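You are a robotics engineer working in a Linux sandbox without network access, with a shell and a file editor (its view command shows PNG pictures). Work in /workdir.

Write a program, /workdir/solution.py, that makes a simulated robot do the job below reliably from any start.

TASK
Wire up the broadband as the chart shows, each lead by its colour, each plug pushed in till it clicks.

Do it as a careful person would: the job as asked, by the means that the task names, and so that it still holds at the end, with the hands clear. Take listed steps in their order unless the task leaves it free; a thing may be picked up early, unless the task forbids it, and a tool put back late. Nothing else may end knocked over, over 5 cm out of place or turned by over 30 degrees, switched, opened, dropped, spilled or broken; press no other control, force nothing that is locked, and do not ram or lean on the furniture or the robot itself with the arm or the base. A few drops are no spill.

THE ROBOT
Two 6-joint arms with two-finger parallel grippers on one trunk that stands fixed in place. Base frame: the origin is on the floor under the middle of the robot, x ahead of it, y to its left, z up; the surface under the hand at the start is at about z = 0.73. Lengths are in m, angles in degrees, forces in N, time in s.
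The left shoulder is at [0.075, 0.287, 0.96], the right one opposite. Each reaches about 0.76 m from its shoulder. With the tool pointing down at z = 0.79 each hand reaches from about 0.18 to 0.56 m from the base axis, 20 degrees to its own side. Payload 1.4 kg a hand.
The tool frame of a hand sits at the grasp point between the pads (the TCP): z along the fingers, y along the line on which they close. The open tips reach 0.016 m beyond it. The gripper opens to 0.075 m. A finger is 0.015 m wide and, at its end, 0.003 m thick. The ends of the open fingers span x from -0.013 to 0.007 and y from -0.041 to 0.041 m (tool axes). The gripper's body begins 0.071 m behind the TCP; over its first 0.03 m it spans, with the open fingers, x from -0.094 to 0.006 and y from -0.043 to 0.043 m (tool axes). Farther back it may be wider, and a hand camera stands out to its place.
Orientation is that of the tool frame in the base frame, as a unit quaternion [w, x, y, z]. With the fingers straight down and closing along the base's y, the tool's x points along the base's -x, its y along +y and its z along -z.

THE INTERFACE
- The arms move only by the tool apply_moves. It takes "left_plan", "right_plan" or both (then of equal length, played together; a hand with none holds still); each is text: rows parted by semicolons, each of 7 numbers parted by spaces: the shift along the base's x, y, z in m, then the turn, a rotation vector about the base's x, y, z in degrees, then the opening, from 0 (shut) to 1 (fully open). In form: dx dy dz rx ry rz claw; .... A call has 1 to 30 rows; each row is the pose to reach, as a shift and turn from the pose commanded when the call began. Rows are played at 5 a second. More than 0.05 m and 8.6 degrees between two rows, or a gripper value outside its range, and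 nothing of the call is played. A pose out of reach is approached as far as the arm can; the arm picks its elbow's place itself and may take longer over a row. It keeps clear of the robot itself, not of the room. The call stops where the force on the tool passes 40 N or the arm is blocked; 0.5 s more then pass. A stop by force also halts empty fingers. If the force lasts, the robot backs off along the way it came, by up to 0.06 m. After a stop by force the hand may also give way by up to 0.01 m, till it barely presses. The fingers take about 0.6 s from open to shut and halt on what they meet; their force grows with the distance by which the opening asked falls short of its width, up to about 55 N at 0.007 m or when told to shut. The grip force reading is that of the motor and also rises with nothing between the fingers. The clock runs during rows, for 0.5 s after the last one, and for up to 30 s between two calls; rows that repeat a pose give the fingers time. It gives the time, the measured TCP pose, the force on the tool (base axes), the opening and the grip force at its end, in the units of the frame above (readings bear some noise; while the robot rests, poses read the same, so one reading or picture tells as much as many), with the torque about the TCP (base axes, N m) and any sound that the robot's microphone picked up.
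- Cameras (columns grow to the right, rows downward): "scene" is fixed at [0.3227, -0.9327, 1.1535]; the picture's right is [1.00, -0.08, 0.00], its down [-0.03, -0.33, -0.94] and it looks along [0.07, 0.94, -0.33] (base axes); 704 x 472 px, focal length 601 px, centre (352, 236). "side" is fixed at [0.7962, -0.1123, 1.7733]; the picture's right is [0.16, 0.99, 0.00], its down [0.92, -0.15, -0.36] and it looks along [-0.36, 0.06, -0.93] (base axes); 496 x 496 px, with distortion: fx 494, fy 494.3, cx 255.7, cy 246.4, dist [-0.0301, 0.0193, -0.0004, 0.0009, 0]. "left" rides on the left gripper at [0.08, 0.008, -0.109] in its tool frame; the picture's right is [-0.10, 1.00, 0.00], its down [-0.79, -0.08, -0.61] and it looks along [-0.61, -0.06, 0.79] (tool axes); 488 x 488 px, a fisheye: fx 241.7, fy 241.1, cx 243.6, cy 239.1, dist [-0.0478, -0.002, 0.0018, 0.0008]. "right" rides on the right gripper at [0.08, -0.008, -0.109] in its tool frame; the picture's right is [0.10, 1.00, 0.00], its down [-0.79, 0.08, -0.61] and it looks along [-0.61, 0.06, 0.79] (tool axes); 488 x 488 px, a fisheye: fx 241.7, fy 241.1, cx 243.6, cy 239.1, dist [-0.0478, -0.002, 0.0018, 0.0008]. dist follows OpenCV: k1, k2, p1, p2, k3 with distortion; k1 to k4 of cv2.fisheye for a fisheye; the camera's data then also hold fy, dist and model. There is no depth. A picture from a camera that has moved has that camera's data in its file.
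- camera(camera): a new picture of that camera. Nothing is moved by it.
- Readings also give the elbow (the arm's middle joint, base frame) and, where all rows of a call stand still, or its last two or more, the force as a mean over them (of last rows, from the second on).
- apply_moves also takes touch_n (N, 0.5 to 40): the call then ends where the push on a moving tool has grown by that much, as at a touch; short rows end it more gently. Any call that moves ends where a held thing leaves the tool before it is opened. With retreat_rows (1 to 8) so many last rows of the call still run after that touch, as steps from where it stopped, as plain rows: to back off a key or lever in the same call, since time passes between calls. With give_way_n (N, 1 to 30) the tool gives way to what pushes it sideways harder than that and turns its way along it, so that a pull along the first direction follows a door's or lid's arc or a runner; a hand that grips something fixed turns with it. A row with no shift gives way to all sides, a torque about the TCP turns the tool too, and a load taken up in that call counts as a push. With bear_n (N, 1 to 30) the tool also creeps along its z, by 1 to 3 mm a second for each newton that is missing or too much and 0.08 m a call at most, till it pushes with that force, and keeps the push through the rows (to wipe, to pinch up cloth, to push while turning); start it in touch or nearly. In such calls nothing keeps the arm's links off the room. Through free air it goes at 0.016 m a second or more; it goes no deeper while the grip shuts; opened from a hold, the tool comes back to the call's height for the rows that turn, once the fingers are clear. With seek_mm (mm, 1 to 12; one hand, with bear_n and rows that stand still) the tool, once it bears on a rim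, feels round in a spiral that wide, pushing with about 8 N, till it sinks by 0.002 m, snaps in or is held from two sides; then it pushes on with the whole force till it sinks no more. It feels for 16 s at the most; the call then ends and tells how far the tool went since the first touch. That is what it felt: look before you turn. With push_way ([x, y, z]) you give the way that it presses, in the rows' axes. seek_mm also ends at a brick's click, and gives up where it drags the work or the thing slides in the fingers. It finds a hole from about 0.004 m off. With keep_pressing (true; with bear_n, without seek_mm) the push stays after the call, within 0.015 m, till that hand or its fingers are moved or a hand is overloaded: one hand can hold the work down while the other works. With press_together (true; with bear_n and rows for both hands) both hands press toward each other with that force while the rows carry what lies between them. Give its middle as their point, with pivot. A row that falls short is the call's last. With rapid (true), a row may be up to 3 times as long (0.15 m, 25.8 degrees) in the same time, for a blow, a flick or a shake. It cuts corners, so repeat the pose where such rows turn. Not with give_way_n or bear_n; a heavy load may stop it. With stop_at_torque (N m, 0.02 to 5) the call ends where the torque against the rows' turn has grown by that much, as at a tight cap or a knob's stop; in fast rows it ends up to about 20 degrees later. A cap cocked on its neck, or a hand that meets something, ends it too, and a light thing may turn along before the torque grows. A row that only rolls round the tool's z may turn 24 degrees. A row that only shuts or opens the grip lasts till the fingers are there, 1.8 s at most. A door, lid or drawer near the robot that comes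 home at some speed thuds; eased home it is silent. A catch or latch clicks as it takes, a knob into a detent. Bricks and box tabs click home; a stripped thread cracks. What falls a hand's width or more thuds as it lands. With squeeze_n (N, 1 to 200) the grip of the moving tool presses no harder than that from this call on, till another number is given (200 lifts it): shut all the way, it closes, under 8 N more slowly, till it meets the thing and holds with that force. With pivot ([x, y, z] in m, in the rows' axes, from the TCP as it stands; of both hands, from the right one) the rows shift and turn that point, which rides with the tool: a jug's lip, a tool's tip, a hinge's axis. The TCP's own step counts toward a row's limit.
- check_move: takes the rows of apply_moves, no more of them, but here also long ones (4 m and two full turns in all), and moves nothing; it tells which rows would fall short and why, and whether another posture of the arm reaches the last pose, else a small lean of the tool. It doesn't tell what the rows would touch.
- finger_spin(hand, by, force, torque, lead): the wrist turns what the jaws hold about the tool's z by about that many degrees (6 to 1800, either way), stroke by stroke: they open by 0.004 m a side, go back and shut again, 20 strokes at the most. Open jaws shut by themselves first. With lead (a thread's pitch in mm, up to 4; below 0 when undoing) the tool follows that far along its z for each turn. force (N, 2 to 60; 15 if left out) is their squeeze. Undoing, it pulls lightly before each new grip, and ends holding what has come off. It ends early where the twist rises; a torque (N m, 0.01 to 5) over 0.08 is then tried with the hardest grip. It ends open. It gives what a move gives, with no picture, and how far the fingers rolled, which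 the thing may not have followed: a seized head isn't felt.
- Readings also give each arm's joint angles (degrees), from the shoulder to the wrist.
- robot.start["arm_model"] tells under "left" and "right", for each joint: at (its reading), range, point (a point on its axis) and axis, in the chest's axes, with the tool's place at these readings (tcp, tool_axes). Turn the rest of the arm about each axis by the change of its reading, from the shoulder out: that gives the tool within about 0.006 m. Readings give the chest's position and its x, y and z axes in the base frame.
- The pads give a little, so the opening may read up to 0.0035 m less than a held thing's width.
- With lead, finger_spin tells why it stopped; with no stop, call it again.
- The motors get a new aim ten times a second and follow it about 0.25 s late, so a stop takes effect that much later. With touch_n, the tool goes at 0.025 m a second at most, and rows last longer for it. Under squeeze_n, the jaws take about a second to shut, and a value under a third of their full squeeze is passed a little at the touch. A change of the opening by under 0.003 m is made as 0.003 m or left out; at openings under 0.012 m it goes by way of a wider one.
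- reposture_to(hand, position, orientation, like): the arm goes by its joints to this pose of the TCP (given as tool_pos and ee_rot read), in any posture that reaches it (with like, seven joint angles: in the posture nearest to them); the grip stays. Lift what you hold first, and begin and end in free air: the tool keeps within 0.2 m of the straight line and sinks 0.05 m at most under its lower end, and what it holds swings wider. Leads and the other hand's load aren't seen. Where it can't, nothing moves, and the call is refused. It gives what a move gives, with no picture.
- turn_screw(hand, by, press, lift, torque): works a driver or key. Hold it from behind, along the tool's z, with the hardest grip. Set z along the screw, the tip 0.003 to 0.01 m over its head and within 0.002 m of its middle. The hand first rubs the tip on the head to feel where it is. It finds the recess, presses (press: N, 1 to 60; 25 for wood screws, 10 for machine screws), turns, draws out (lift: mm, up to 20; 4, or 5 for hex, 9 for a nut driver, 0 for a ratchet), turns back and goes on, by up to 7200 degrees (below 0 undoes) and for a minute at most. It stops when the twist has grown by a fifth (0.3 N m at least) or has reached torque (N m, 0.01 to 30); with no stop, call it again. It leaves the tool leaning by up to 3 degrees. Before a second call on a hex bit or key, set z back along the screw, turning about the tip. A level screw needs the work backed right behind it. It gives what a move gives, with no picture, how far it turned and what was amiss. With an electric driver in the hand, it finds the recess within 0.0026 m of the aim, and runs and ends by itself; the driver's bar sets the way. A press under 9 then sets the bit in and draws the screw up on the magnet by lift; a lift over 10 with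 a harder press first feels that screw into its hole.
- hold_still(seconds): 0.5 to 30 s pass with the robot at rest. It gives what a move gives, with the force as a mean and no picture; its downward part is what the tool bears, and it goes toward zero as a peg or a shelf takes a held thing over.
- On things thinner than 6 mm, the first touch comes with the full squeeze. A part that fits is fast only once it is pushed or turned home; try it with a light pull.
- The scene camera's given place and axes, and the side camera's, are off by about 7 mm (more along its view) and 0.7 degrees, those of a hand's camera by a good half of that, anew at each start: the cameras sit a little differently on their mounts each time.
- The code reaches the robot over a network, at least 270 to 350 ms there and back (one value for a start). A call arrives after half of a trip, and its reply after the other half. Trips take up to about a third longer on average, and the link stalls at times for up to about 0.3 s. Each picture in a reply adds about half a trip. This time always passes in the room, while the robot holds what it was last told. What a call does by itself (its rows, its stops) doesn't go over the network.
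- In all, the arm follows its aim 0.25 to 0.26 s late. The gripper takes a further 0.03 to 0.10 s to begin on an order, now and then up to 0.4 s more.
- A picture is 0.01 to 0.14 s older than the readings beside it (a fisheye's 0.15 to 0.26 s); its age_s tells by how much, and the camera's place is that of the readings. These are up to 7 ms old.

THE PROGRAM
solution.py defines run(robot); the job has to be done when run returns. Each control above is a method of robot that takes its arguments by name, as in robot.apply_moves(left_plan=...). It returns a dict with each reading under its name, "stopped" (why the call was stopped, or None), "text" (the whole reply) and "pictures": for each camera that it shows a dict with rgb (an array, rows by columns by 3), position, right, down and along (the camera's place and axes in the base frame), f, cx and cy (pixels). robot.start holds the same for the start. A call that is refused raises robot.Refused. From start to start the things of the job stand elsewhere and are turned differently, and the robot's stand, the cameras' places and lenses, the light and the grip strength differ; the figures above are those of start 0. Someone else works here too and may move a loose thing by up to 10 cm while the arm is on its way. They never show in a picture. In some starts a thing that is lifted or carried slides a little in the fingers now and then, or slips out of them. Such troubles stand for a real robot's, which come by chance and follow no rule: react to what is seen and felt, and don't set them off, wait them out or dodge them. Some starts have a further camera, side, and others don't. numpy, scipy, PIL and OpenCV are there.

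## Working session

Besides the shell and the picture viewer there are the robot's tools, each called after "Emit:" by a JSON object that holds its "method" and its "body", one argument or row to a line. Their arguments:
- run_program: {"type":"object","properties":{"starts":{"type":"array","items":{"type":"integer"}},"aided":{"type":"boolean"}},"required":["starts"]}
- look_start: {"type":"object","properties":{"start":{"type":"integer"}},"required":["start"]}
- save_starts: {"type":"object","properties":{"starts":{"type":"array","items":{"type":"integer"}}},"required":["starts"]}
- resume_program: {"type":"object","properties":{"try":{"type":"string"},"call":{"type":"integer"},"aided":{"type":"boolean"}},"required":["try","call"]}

Start 0 reads:
time_s: 0.0
left_tool_pos: [0.2563, 0.0943, 1.0204]
left_ee_rot: [0.001, 0.0, 1.0, 0.0]
left_contact_force: [0.4, -0.5, 1.0]
left_torque: [0.01, 0.03, 0.0]
left_grip_width: 0.075
left_grip_force: 0.0
left_joint angles: [40.6, 10.3, 0.0, 84.1, 85.4, 90.0, 40.5]
left_elbow: [0.111, 0.2562, 1.2199]
right_tool_pos: [0.289, -0.1665, 0.9831]
right_ee_rot: [0.0, 0.0, 1.0, 0.002]
right_contact_force: [0.7, 0.1, 0.0]
right_torque: [-0.02, 0.0, 0.03]
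right_grip_width: 0.075
right_grip_force: 0.0
right_joint angles: [25.9, 6.7, 0.0, 96.7, 76.4, 89.8, 25.9]
right_elbow: [0.1059, -0.2781, 1.2219]
chest position: [-0.0001, -0.0001, 0.9599]
chest axes: [[1.0, 0.0004, 0.0], [-0.0004, 1.0, 0.0], [0.0, 0.0, 1.0]]
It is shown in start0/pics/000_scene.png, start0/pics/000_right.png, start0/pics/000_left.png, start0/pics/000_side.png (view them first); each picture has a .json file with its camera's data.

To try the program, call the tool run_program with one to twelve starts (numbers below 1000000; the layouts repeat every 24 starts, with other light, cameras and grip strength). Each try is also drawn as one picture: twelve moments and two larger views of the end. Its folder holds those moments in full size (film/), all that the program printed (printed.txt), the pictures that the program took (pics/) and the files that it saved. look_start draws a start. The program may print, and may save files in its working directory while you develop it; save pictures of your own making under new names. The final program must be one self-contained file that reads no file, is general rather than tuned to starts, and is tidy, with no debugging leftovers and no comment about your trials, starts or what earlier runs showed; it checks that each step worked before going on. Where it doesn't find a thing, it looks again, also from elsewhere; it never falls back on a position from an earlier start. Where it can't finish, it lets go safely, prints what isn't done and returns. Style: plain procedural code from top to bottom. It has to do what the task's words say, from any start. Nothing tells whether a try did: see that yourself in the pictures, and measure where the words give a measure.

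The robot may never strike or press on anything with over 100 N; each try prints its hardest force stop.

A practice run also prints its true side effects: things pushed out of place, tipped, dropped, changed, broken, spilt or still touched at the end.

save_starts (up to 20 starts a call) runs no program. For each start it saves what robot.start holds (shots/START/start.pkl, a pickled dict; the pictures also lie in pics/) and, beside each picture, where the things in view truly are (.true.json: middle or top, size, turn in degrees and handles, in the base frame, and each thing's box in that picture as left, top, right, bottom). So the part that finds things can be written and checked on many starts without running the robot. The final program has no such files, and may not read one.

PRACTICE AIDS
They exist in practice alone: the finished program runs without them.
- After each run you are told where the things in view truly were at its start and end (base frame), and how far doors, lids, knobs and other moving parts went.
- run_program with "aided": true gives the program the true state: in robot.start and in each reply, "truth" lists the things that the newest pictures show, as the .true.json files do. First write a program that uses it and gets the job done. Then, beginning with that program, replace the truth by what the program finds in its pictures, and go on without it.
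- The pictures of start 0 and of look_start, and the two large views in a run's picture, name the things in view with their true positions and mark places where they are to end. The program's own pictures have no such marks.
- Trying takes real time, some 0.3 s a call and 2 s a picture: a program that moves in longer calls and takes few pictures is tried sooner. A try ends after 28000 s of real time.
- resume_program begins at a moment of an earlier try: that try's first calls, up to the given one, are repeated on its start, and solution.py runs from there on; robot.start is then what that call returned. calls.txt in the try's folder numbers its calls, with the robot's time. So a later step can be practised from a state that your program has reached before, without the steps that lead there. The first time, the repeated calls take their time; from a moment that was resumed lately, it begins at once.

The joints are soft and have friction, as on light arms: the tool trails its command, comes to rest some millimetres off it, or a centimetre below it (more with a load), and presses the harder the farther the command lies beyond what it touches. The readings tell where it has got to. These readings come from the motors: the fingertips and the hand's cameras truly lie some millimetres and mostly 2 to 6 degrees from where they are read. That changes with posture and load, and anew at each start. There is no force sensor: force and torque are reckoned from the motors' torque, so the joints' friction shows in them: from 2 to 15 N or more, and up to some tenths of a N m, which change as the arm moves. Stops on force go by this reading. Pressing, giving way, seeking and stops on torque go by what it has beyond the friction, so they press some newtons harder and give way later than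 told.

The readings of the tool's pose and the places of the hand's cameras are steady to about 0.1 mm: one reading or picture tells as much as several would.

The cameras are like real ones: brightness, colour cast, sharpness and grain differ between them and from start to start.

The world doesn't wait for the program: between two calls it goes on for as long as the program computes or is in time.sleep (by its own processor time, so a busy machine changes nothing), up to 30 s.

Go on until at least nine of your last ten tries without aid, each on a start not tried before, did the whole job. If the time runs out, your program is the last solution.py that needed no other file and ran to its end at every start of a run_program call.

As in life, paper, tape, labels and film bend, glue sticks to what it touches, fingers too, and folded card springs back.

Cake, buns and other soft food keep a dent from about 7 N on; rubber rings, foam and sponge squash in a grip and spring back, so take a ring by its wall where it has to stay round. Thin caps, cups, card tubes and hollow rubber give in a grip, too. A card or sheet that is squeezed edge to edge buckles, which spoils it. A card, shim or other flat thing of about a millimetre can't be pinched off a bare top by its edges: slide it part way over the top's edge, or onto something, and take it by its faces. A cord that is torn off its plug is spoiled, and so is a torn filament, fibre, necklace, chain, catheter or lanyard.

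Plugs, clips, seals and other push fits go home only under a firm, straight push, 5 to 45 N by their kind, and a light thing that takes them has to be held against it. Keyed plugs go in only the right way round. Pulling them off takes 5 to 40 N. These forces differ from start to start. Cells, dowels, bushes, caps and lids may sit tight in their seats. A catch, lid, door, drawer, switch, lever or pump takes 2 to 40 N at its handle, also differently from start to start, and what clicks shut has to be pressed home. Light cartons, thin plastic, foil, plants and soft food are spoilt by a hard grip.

```bash
cd /workdir; ls -laR . | head -50; for f in start0/pics/*.json; do echo $f; cat $f; echo; done; nproc; free -g; python -V
```

```text
.:
total 16
drwxr-xr-x  4 agent agent 4096 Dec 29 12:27 .
drwxr-xr-x 22 root  root  4096 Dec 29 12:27 ..
drwxr-xr-x  2 agent agent 4096 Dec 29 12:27 pics
drwxr-xr-x  3 agent agent 4096 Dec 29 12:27 start0

./pics:
total 8
drwxr-xr-x 2 agent agent 4096 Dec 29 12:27 .
drwxr-xr-x 4 agent agent 4096 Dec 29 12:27 ..

./start0:
total 12
drwxr-xr-x 3 agent agent 4096 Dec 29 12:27 .
drwxr-xr-x 4 agent agent 4096 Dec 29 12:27 ..
drwxr-xr-x 2 agent agent 4096 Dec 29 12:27 pics

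./start0/pics:
total 1404
drwxr-xr-x 2 agent agent   4096 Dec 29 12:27 .
drwxr-xr-x 3 agent agent   4096 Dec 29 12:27 ..
-rw-r--r-- 1 agent agent    276 Jan  1  1970 000_left.json
-rw-r--r-- 1 agent agent 327131 Jan  1  1970 000_left.png
-rw-r--r-- 1 agent agent    271 Jan  1  1970 000_right.json
-rw-r--r-- 1 agent agent 282042 Jan  1  1970 000_right.png
-rw-r--r-- 1 agent agent    199 Jan  1  1970 000_scene.json
-rw-r--r-- 1 agent agent 445917 Jan  1  1970 000_scene.png
-rw-r--r-- 1 agent agent    274 Jan  1  1970 000_side.json
-rw-r--r-- 1 agent agent 353361 Jan  1  1970 000_side.png
start0/pics/000_left.json
{"position": [0.1759, 0.1018, 1.1288], "right": [0.0982, 0.9952, -0.0011], "down": [0.7851, -0.0768, 0.6147], "along": [0.6116, -0.0612, -0.7888], "f": 241.7, "cx": 243.6, "cy": 239.1, "fy": 241.1, "dist": [-0.0478, -0.002, 0.0018, 0.0008], "model": "fisheye", "age_s": 0.227}
start0/pics/000_right.json
{"position": [0.2091, -0.1752, 1.0925], "right": [-0.0976, 0.9952, 0.0032], "down": [0.7864, 0.0751, 0.6131], "along": [0.61, 0.0624, -0.79], "f": 241.7, "cx": 243.6, "cy": 239.1, "fy": 241.1, "dist": [-0.0478, -0.002, 0.0018, 0.0008], "model": "fisheye", "age_s": 0.219}
start0/pics/000_scene.json
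{"position": [0.3227, -0.9327, 1.1535], "right": [0.9969, -0.0787, 0.0], "down": [-0.0263, -0.3333, -0.9424], "along": [0.0742, 0.9395, -0.3344], "f": 601.2, "cx": 352.0, "cy": 236.0, "age_s": 0.027}
start0/pics/000_side.json
{"position": [0.7962, -0.1123, 1.7733], "right": [0.1618, 0.9868, 0.0], "down": [0.9188, -0.1507, -0.3648], "along": [-0.36, 0.059, -0.9311], "f": 494.0, "cx": 255.7, "cy": 246.4, "fy": 494.3, "dist": [-0.0301, 0.0193, -0.0004, 0.0009, 0], "model": "radial", "age_s": 0.032}
2
               total        used        free      shared  buff/cache   available
Mem:               3           0           3           0           0           3
Swap:              0           0           0
Python 3.13.15
```

View /workdir/start0/pics/000_scene.png

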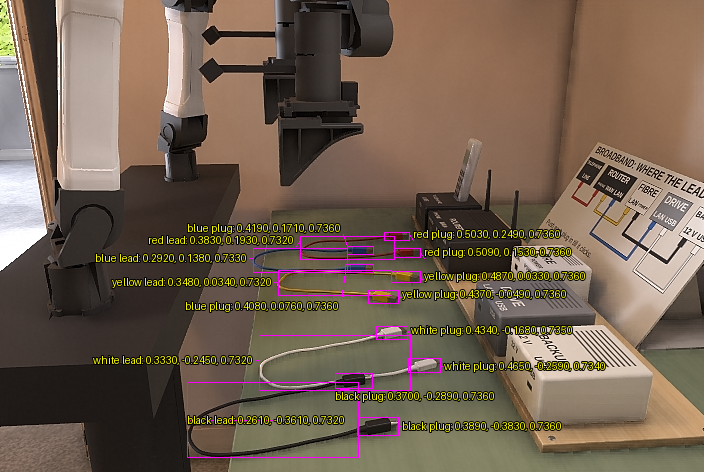

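View /workdir/start0/pics/000_right.png

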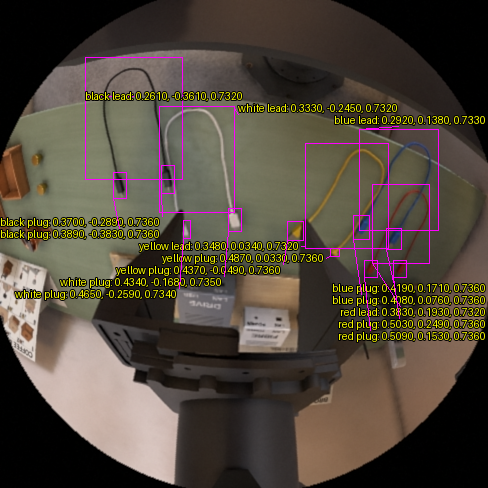

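View /workdir/start0/pics/000_left.png

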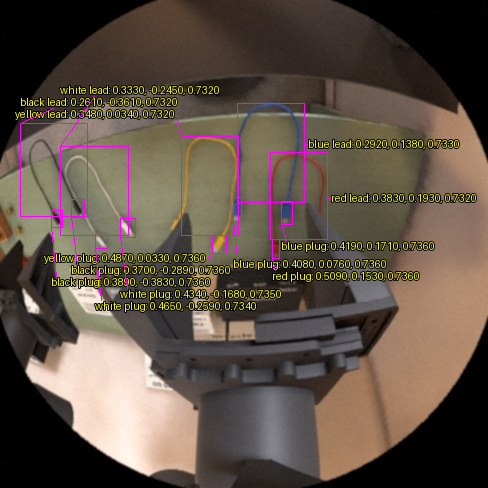

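View /workdir/start0/pics/000_side.png

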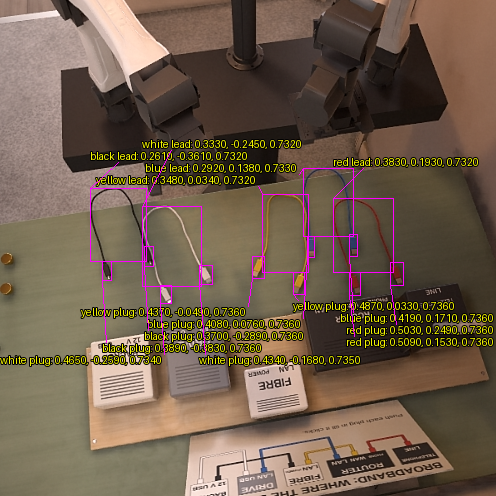

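Emit:
{"method": "save_starts", "body": {
  "starts": [0,1,2,3,4,5,6,7,8,9,10,11]
}}

```text
shots/0: start.pkl, pics/000_scene.true.json, pics/000_right.true.json, pics/000_left.true.json, pics/000_side.true.json
shots/1: start.pkl, pics/000_scene.true.json, pics/000_right.true.json, pics/000_left.true.json, pics/000_side.true.json
shots/2: start.pkl, pics/000_scene.true.json, pics/000_right.true.json, pics/000_left.true.json, pics/000_side.true.json
shots/3: start.pkl, pics/000_scene.true.json, pics/000_right.true.json, pics/000_left.true.json, pics/000_side.true.json
shots/4: start.pkl, pics/000_scene.true.json, pics/000_right.true.json, pics/000_left.true.json, pics/000_side.true.json
shots/5: start.pkl, pics/000_scene.true.json, pics/000_right.true.json, pics/000_left.true.json, pics/000_side.true.json
shots/6: start.pkl, pics/000_scene.true.json, pics/000_right.true.json, pics/000_left.true.json, pics/000_side.true.json
shots/7: start.pkl, pics/000_scene.true.json, pics/000_right.true.json, pics/000_left.true.json, pics/000_side.true.json
shots/8: start.pkl, pics/000_scene.true.json, pics/000_right.true.json, pics/000_left.true.json, pics/000_side.true.json
shots/9: start.pkl, pics/000_scene.true.json, pics/000_right.true.json, pics/000_left.true.json, pics/000_side.true.json
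shots/10: start.pkl, pics/000_scene.true.json, pics/000_right.true.json, pics/000_left.true.json, pics/000_side.true.json
shots/11: start.pkl, pics/000_scene.true.json, pics/000_right.true.json, pics/000_left.true.json, pics/000_side.true.json
```

Emit:
{"method": "look_start", "body": {
  "start": 1
}}

```text
time_s: 0.0
left_tool_pos: [0.269, 0.0366, 0.983]
left_ee_rot: [-0.004, 0.001, 1.0, 0.006]
left_contact_force: [0.2, 0.2, -0.7]
left_torque: [0.0, -0.02, 0.0]
left_grip_width: 0.0749
left_grip_force: 0.1
left_joint angles: [46.2, 21.6, 0.0, 78.2, 81.0, 90.2, 46.2]
left_elbow: [0.1413, 0.2149, 1.205]
right_tool_pos: [0.3083, -0.2465, 0.9832]
right_ee_rot: [0.001, 0.0, 1.0, 0.002]
right_contact_force: [-0.2, -0.2, 0.4]
right_torque: [0.02, -0.01, -0.01]
right_grip_width: 0.0749
right_grip_force: 0.1
right_joint angles: [10.2, 5.3, 0.0, 98.3, 76.3, 89.8, 10.3]
right_elbow: [0.1039, -0.292, 1.2229]
chest position: [-0.0001, 0.0, 0.96]
chest axes: [[1.0, 0.0004, 0.0], [-0.0004, 1.0, 0.0], [0.0, 0.0, 1.0]]
pictures: runs/002_start1/pics/000_scene.png, runs/002_start1/pics/000_right.png, runs/002_start1/pics/000_left.png, runs/002_start1/pics/000_side.png
```

```bash
cd /workdir; ls shots/0/pics; cat shots/0/pics/000_side.true.json; echo; python -c "
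import pickle
d=pickle.load(open('shots/0/start.pkl','rb'))
for k,v in d.items():
    if k=='pictures':
        for c,p in v.items(): print(c,{a:(b if a!='rgb' else b.shape) for a,b in p.items()})
    else: print(k,repr(v))
"; pip list 2>/dev/null; which gcc g++ cc
```

```text
000_left.json
000_left.png
000_left.true.json
000_right.json
000_right.png
000_right.true.json
000_scene.json
000_scene.png
000_scene.true.json
000_side.json
000_side.png
000_side.true.json
{"time_s": 0.0, "things": [{"name": "yellow lead", "centre": [0.348, 0.034, 0.732], "corners": [[0.268, 0.013, 0.732], [0.417, -0.037, 0.736], [0.467, 0.045, 0.736], [0.286, 0.074, 0.732]], "top_z": 0.736, "box": [262, 194, 308, 272]}, {"name": "yellow plug", "centre": [0.487, 0.033, 0.736], "size": [0.015, 0.013, 0.051], "yaw": -121.0, "tilt": 90, "foot_top_z": [0.73, 0.743], "box": [293, 272, 304, 294]}, {"name": "yellow plug", "centre": [0.437, -0.049, 0.736], "size": [0.015, 0.013, 0.051], "yaw": -122.0, "tilt": 90, "foot_top_z": [0.73, 0.743], "box": [252, 256, 264, 278]}, {"name": "blue lead", "centre": [0.292, 0.138, 0.733], "corners": [[0.221, 0.116, 0.732], [0.385, 0.079, 0.736], [0.396, 0.174, 0.736], [0.227, 0.177, 0.732]], "top_z": 0.736, "box": [303, 168, 353, 236]}, {"name": "blue plug", "centre": [0.419, 0.171, 0.736], "size": [0.015, 0.013, 0.051], "yaw": -97.0, "tilt": 90, "foot_top_z": [0.73, 0.743], "box": [349, 234, 357, 256]}, {"name": "blue plug", "centre": [0.408, 0.076, 0.736], "size": [0.015, 0.013, 0.051], "yaw": -97.0, "tilt": 90, "foot_top_z": [0.73, 0.743], "box": [307, 236, 314, 257]}, {"name": "black lead", "centre": [0.261, -0.361, 0.732], "corners": [[0.186, -0.343, 0.729], [0.2, -0.405, 0.73], [0.368, -0.388, 0.736], [0.348, -0.294, 0.736]], "top_z": 0.736, "box": [90, 188, 146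, 261]}, {"name": "black plug", "centre": [0.37, -0.289, 0.736], "size": [0.012, 0.012, 0.048], "yaw": -78.0, "tilt": 90, "foot_top_z": [0.73, 0.742], "box": [144, 246, 153, 266]}, {"name": "black plug", "centre": [0.389, -0.383, 0.736], "size": [0.012, 0.012, 0.048], "yaw": -78.0, "tilt": 90, "foot_top_z": [0.73, 0.742], "box": [102, 261, 111, 280]}, {"name": "red lead", "centre": [0.383, 0.193, 0.732], "corners": [[0.324, 0.228, 0.732], [0.315, 0.155, 0.732], [0.486, 0.151, 0.736], [0.479, 0.247, 0.736]], "top_z": 0.736, "box": [333, 198, 393, 272]}, {"name": "red plug", "centre": [0.503, 0.249, 0.736], "size": [0.015, 0.013, 0.051], "yaw": -86.0, "tilt": 90, "foot_top_z": [0.73, 0.743], "box": [390, 262, 403, 285]}, {"name": "red plug", "centre": [0.509, 0.153, 0.736], "size": [0.015, 0.013, 0.051], "yaw": -86.0, "tilt": 90, "foot_top_z": [0.73, 0.743], "box": [349, 272, 360, 295]}, {"name": "white lead", "centre": [0.333, -0.245, 0.732], "corners": [[0.254, -0.233, 0.732], [0.273, -0.29, 0.732], [0.446, -0.266, 0.734], [0.413, -0.176, 0.735]], "top_z": 0.735, "box": [142, 206, 201, 286]}, {"name": "white plug", "centre": [0.434, -0.168, 0.735], "size": [0.016, 0.01, 0.047], "yaw": -70.0, "tilt": 90, "foot_top_z": [0.73, 0.74], "box": [199, 265, 212, 284]}, {"name": "white plug", "centre": [0.465, -0.259, 0.734], "size": [0.013, 0.009, 0.044], "yaw": -70.0, "tilt": 90, "foot_top_z": [0.73, 0.739], "box": [160, 285, 171, 303]}]}
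stopped None
text 'time_s: 0.0\nleft_tool_pos: [0.2563, 0.0943, 1.0204]\nleft_ee_rot: [0.001, 0.0, 1.0, 0.0]\nleft_contact_force: [0.4, -0.5, 1.0]\nleft_torque: [0.01, 0.03, 0.0]\nleft_grip_width: 0.075\nleft_grip_force: 0.0\nleft_joint angles: [40.6, 10.3, 0.0, 84.1, 85.4, 90.0, 40.5]\nleft_elbow: [0.111, 0.2562, 1.2199]\nright_tool_pos: [0.289, -0.1665, 0.9831]\nright_ee_rot: [0.0, 0.0, 1.0, 0.002]\nright_contact_force: [0.7, 0.1, 0.0]\nright_torque: [-0.02, 0.0, 0.03]\nright_grip_width: 0.075\nright_grip_force: 0.0\nright_joint angles: [25.9, 6.7, 0.0, 96.7, 76.4, 89.8, 25.9]\nright_elbow: [0.1059, -0.2781, 1.2219]\nchest position: [-0.0001, -0.0001, 0.9599]\nchest axes: [[1.0, 0.0004, 0.0], [-0.0004, 1.0, 0.0], [0.0, 0.0, 1.0]]'
time_s 0.0
left_tool_pos [0.2563, 0.0943, 1.0204]
left_ee_rot [0.001, 0.0, 1.0, 0.0]
left_contact_force [0.4, -0.5, 1.0]
left_torque [0.01, 0.03, 0.0]
left_grip_width 0.075
left_grip_force 0.0
left_joint angles [40.6, 10.3, 0.0, 84.1, 85.4, 90.0, 40.5]
left_elbow [0.111, 0.2562, 1.2199]
right_tool_pos [0.289, -0.1665, 0.9831]
right_ee_rot [0.0, 0.0, 1.0, 0.002]
right_contact_force [0.7, 0.1, 0.0]
right_torque [-0.02, 0.0, 0.03]
right_grip_width 0.075
right_grip_force 0.0
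right_joint angles [25.9, 6.7, 0.0, 96.7, 76.4, 89.8, 25.9]
right_elbow [0.1059, -0.2781, 1.2219]
chest position [-0.0001, -0.0001, 0.9599]
chest axes [[1.0, 0.0004, 0.0], [-0.0004, 1.0, 0.0], [0.0, 0.0, 1.0]]
scene {'position': array([ 0.3227, -0.9327,  1.1535]), 'right': array([ 0.9969, -0.0787,  0.    ]), 'down': array([-0.0263, -0.3333, -0.9424]), 'along': array([ 0.0742,  0.9395, -0.3344]), 'f': 601.2, 'cx': 352.0, 'cy': 236.0, 'age_s': 0.027, 'rgb': (472, 704, 3)}
right {'position': array([ 0.2091, -0.1752,  1.0925]), 'right': array([-0.0976,  0.9952,  0.0032]), 'down': array([0.7864, 0.0751, 0.6131]), 'along': array([ 0.61  ,  0.0624, -0.79  ]), 'f': 241.7, 'cx': 243.6, 'cy': 239.1, 'fy': 241.1, 'dist': array([-0.0478, -0.002 ,  0.0018,  0.0008]), 'model': 'fisheye', 'age_s': 0.219, 'rgb': (488, 488, 3)}
left {'position': array([0.1759, 0.1018, 1.1288]), 'right': array([ 0.0982,  0.9952, -0.0011]), 'down': array([ 0.7851, -0.0768,  0.6147]), 'along': array([ 0.6116, -0.0612, -0.7888]), 'f': 241.7, 'cx': 243.6, 'cy': 239.1, 'fy': 241.1, 'dist': array([-0.0478, -0.002 ,  0.0018,  0.0008]), 'model': 'fisheye', 'age_s': 0.227, 'rgb': (488, 488, 3)}
side {'position': array([ 0.7962, -0.1123,  1.7733]), 'right': array([0.1618, 0.9868, 0.    ]), 'down': array([ 0.9188, -0.1507, -0.3648]), 'along': array([-0.36  ,  0.059 , -0.9311]), 'f': 494.0, 'cx': 255.7, 'cy': 246.4, 'fy': 494.3, 'dist': array([-0.0301,  0.0193, -0.0004,  0.0009,  0.    ]), 'model': 'radial', 'age_s': 0.032, 'rgb': (496, 496, 3)}
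arm_model {'left': {'at': [40.61, 10.3, 0.0, 84.14, 85.44, 90.04, 40.55], 'range': [[-148.0, 173.0], [-88.0, 118.0], [0.0, 0.0], [2.0, 175.0], [-88.0, 88.0], [2.0, 178.0], [-118.0, 118.0]], 'point': [[0.06, 0.3, -0.0409], [0.0752, 0.287, 0.0], [0.0752, 0.287, 0.0], [0.111, 0.2562, 0.2597], [0.3, 0.0942, 0.3006], [0.3301, 0.0684, 0.2267], [0.3002, 0.0941, 0.1913]], 'axis': [[0.0, 0.0, -1.0], [0.6509, 0.7592, 0.0], [0.0, 0.0, 0.0], [0.6509, 0.7592, 0.0], [0.6509, 0.7592, 0.0], [0.7592, -0.6509, 0.0021], [-0.0021, 0.0008, 1.0]], 'slides': [False, False, False, False, False, False, False], 'tcp': [0.2564, 0.0941, 0.0602], 'tool_axes': [[-1.0, 0.0011, -0.0021], [0.0011, 1.0, -0.0008], [0.0021, -0.0008, -1.0]]}, 'right': {'at': [25.93, 6.74, 0.0, 96.74, 76.41, 89.8, 25.94], 'range': [[-148.0, 173.0], [-88.0, 118.0], [0.0, 0.0], [2.0, 175.0], [-88.0, 88.0], [2.0, 178.0], [-118.0, 118.0]], 'point': [[0.06, -0.3, -0.0409], [0.078, -0.2912, 0.0], [0.078, -0.2912, 0.0], [0.1059, -0.2777, 0.2622], [0.3327, -0.1674, 0.2634], [0.3683, -0.15, 0.1895], [0.3328, -0.1672, 0.1541]], 'axis': [[0.0, 0.0, 1.0], [-0.4373, 0.8993, 0.0], [0.0, 0.0, 0.0], [-0.4373, 0.8993, 0.0], [-0.4373, 0.8993, 0.0], [-0.8993, -0.4373, -0.0018], [0.0001, 0.004, -1.0]], 'slides': [False, False, False, False, False, False, False], 'tcp': [0.2888, -0.1667, 0.0231], 'tool_axes': [[-1.0, 0.0001, -0.0001], [0.0001, 1.0, 0.004], [0.0001, 0.004, -1.0]]}}which: no gcc in (/usr/local/sbin:/usr/local/bin:/usr/sbin:/usr/bin:/sbin:/bin)
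which: no g++ in (/usr/local/sbin:/usr/local/bin:/usr/sbin:/usr/bin:/sbin:/bin)
which: no cc in (/usr/local/sbin:/usr/local/bin:/usr/sbin:/usr/bin:/sbin:/bin)
```

Emit:
{"method": "save_starts", "body": {
  "starts": [12,13,14,15,16,17,18,19,20,21,22,23]
}}

```text
shots/12: start.pkl, pics/000_scene.true.json, pics/000_right.true.json, pics/000_left.true.json, pics/000_side.true.json
shots/13: start.pkl, pics/000_scene.true.json, pics/000_right.true.json, pics/000_left.true.json, pics/000_side.true.json
shots/14: start.pkl, pics/000_scene.true.json, pics/000_right.true.json, pics/000_left.true.json, pics/000_side.true.json
shots/15: start.pkl, pics/000_scene.true.json, pics/000_right.true.json, pics/000_left.true.json, pics/000_side.true.json
shots/16: start.pkl, pics/000_scene.true.json, pics/000_right.true.json, pics/000_left.true.json, pics/000_side.true.json
shots/17: start.pkl, pics/000_scene.true.json, pics/000_right.true.json, pics/000_left.true.json, pics/000_side.true.json
shots/18: start.pkl, pics/000_scene.true.json, pics/000_right.true.json, pics/000_left.true.json, pics/000_side.true.json
shots/19: start.pkl, pics/000_scene.true.json, pics/000_right.true.json, pics/000_left.true.json, pics/000_side.true.json
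shots/20: start.pkl, pics/000_scene.true.json, pics/000_right.true.json, pics/000_left.true.json, pics/000_side.true.json
shots/21: start.pkl, pics/000_scene.true.json, pics/000_right.true.json, pics/000_left.true.json, pics/000_side.true.json
shots/22: start.pkl, pics/000_scene.true.json, pics/000_right.true.json, pics/000_left.true.json, pics/000_side.true.json
shots/23: start.pkl, pics/000_scene.true.json, pics/000_right.true.json, pics/000_left.true.json, pics/000_side.true.json
```

```bash
cd /workdir; python -c "
import sys,pkgutil
print([m.name for m in pkgutil.iter_modules() if not m.name.startswith('_') and 'site-packages' in str(m.module_finder)])
import cv2,numpy,scipy;print(cv2.__version__,numpy.__version__,scipy.__version__)
"; mkdir -p dev view; cat > dev/mont.py <<'E'
import sys,cv2,numpy as np
def mont(files,out,cols=3,scale=1.0,labels=None):
    ims=[cv2.imread(f) if isinstance(f,str) else f for f in files]
    ims=[cv2.resize(i,None,fx=scale,fy=scale,interpolation=cv2.INTER_CUBIC if scale>1 else cv2.INTER_AREA) for i in ims]
    h=max(i.shape[0] for i in ims);w=max(i.shape[1] for i in ims)
    rows=(len(ims)+cols-1)//cols
    M=np.zeros((rows*h,cols*w,3),np.uint8)
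    for k,i in enumerate(ims):
        r,c=divmod(k,cols);M[r*h:r*h+i.shape[0],c*w:c*w+i.shape[1]]=i
        t=labels[k] if labels else (files[k][-40:] if isinstance(files[k],str) else str(k))
        cv2.putText(M,t,(c*w+3,r*h+14),0,0.45,(0,255,255),1)
    cv2.imwrite(out,M)
if __name__=='__main__':
    mont(sys.argv[4:],sys.argv[1],int(sys.argv[2]),float(sys.argv[3]))
E
python dev/mont.py view/a.png 3 1 shots/{0,1,2,3,4,5}/pics/000_scene.png; python dev/mont.py view/b.png 4 1 shots/{0,1,2,3,4,5,6,7,8,9,10,11}/pics/000_side.png; ls shots/*/pics/000_side.png | wc -l
```

```text
['OpenGL', 'PIL', 'absl', 'etils', 'fsspec', 'glfw', 'importlib_resources', 'mujoco', 'numpy', 'scipy', 'typing_extensions', 'zipp']
4.12.0 2.3.5 1.16.1
24
```

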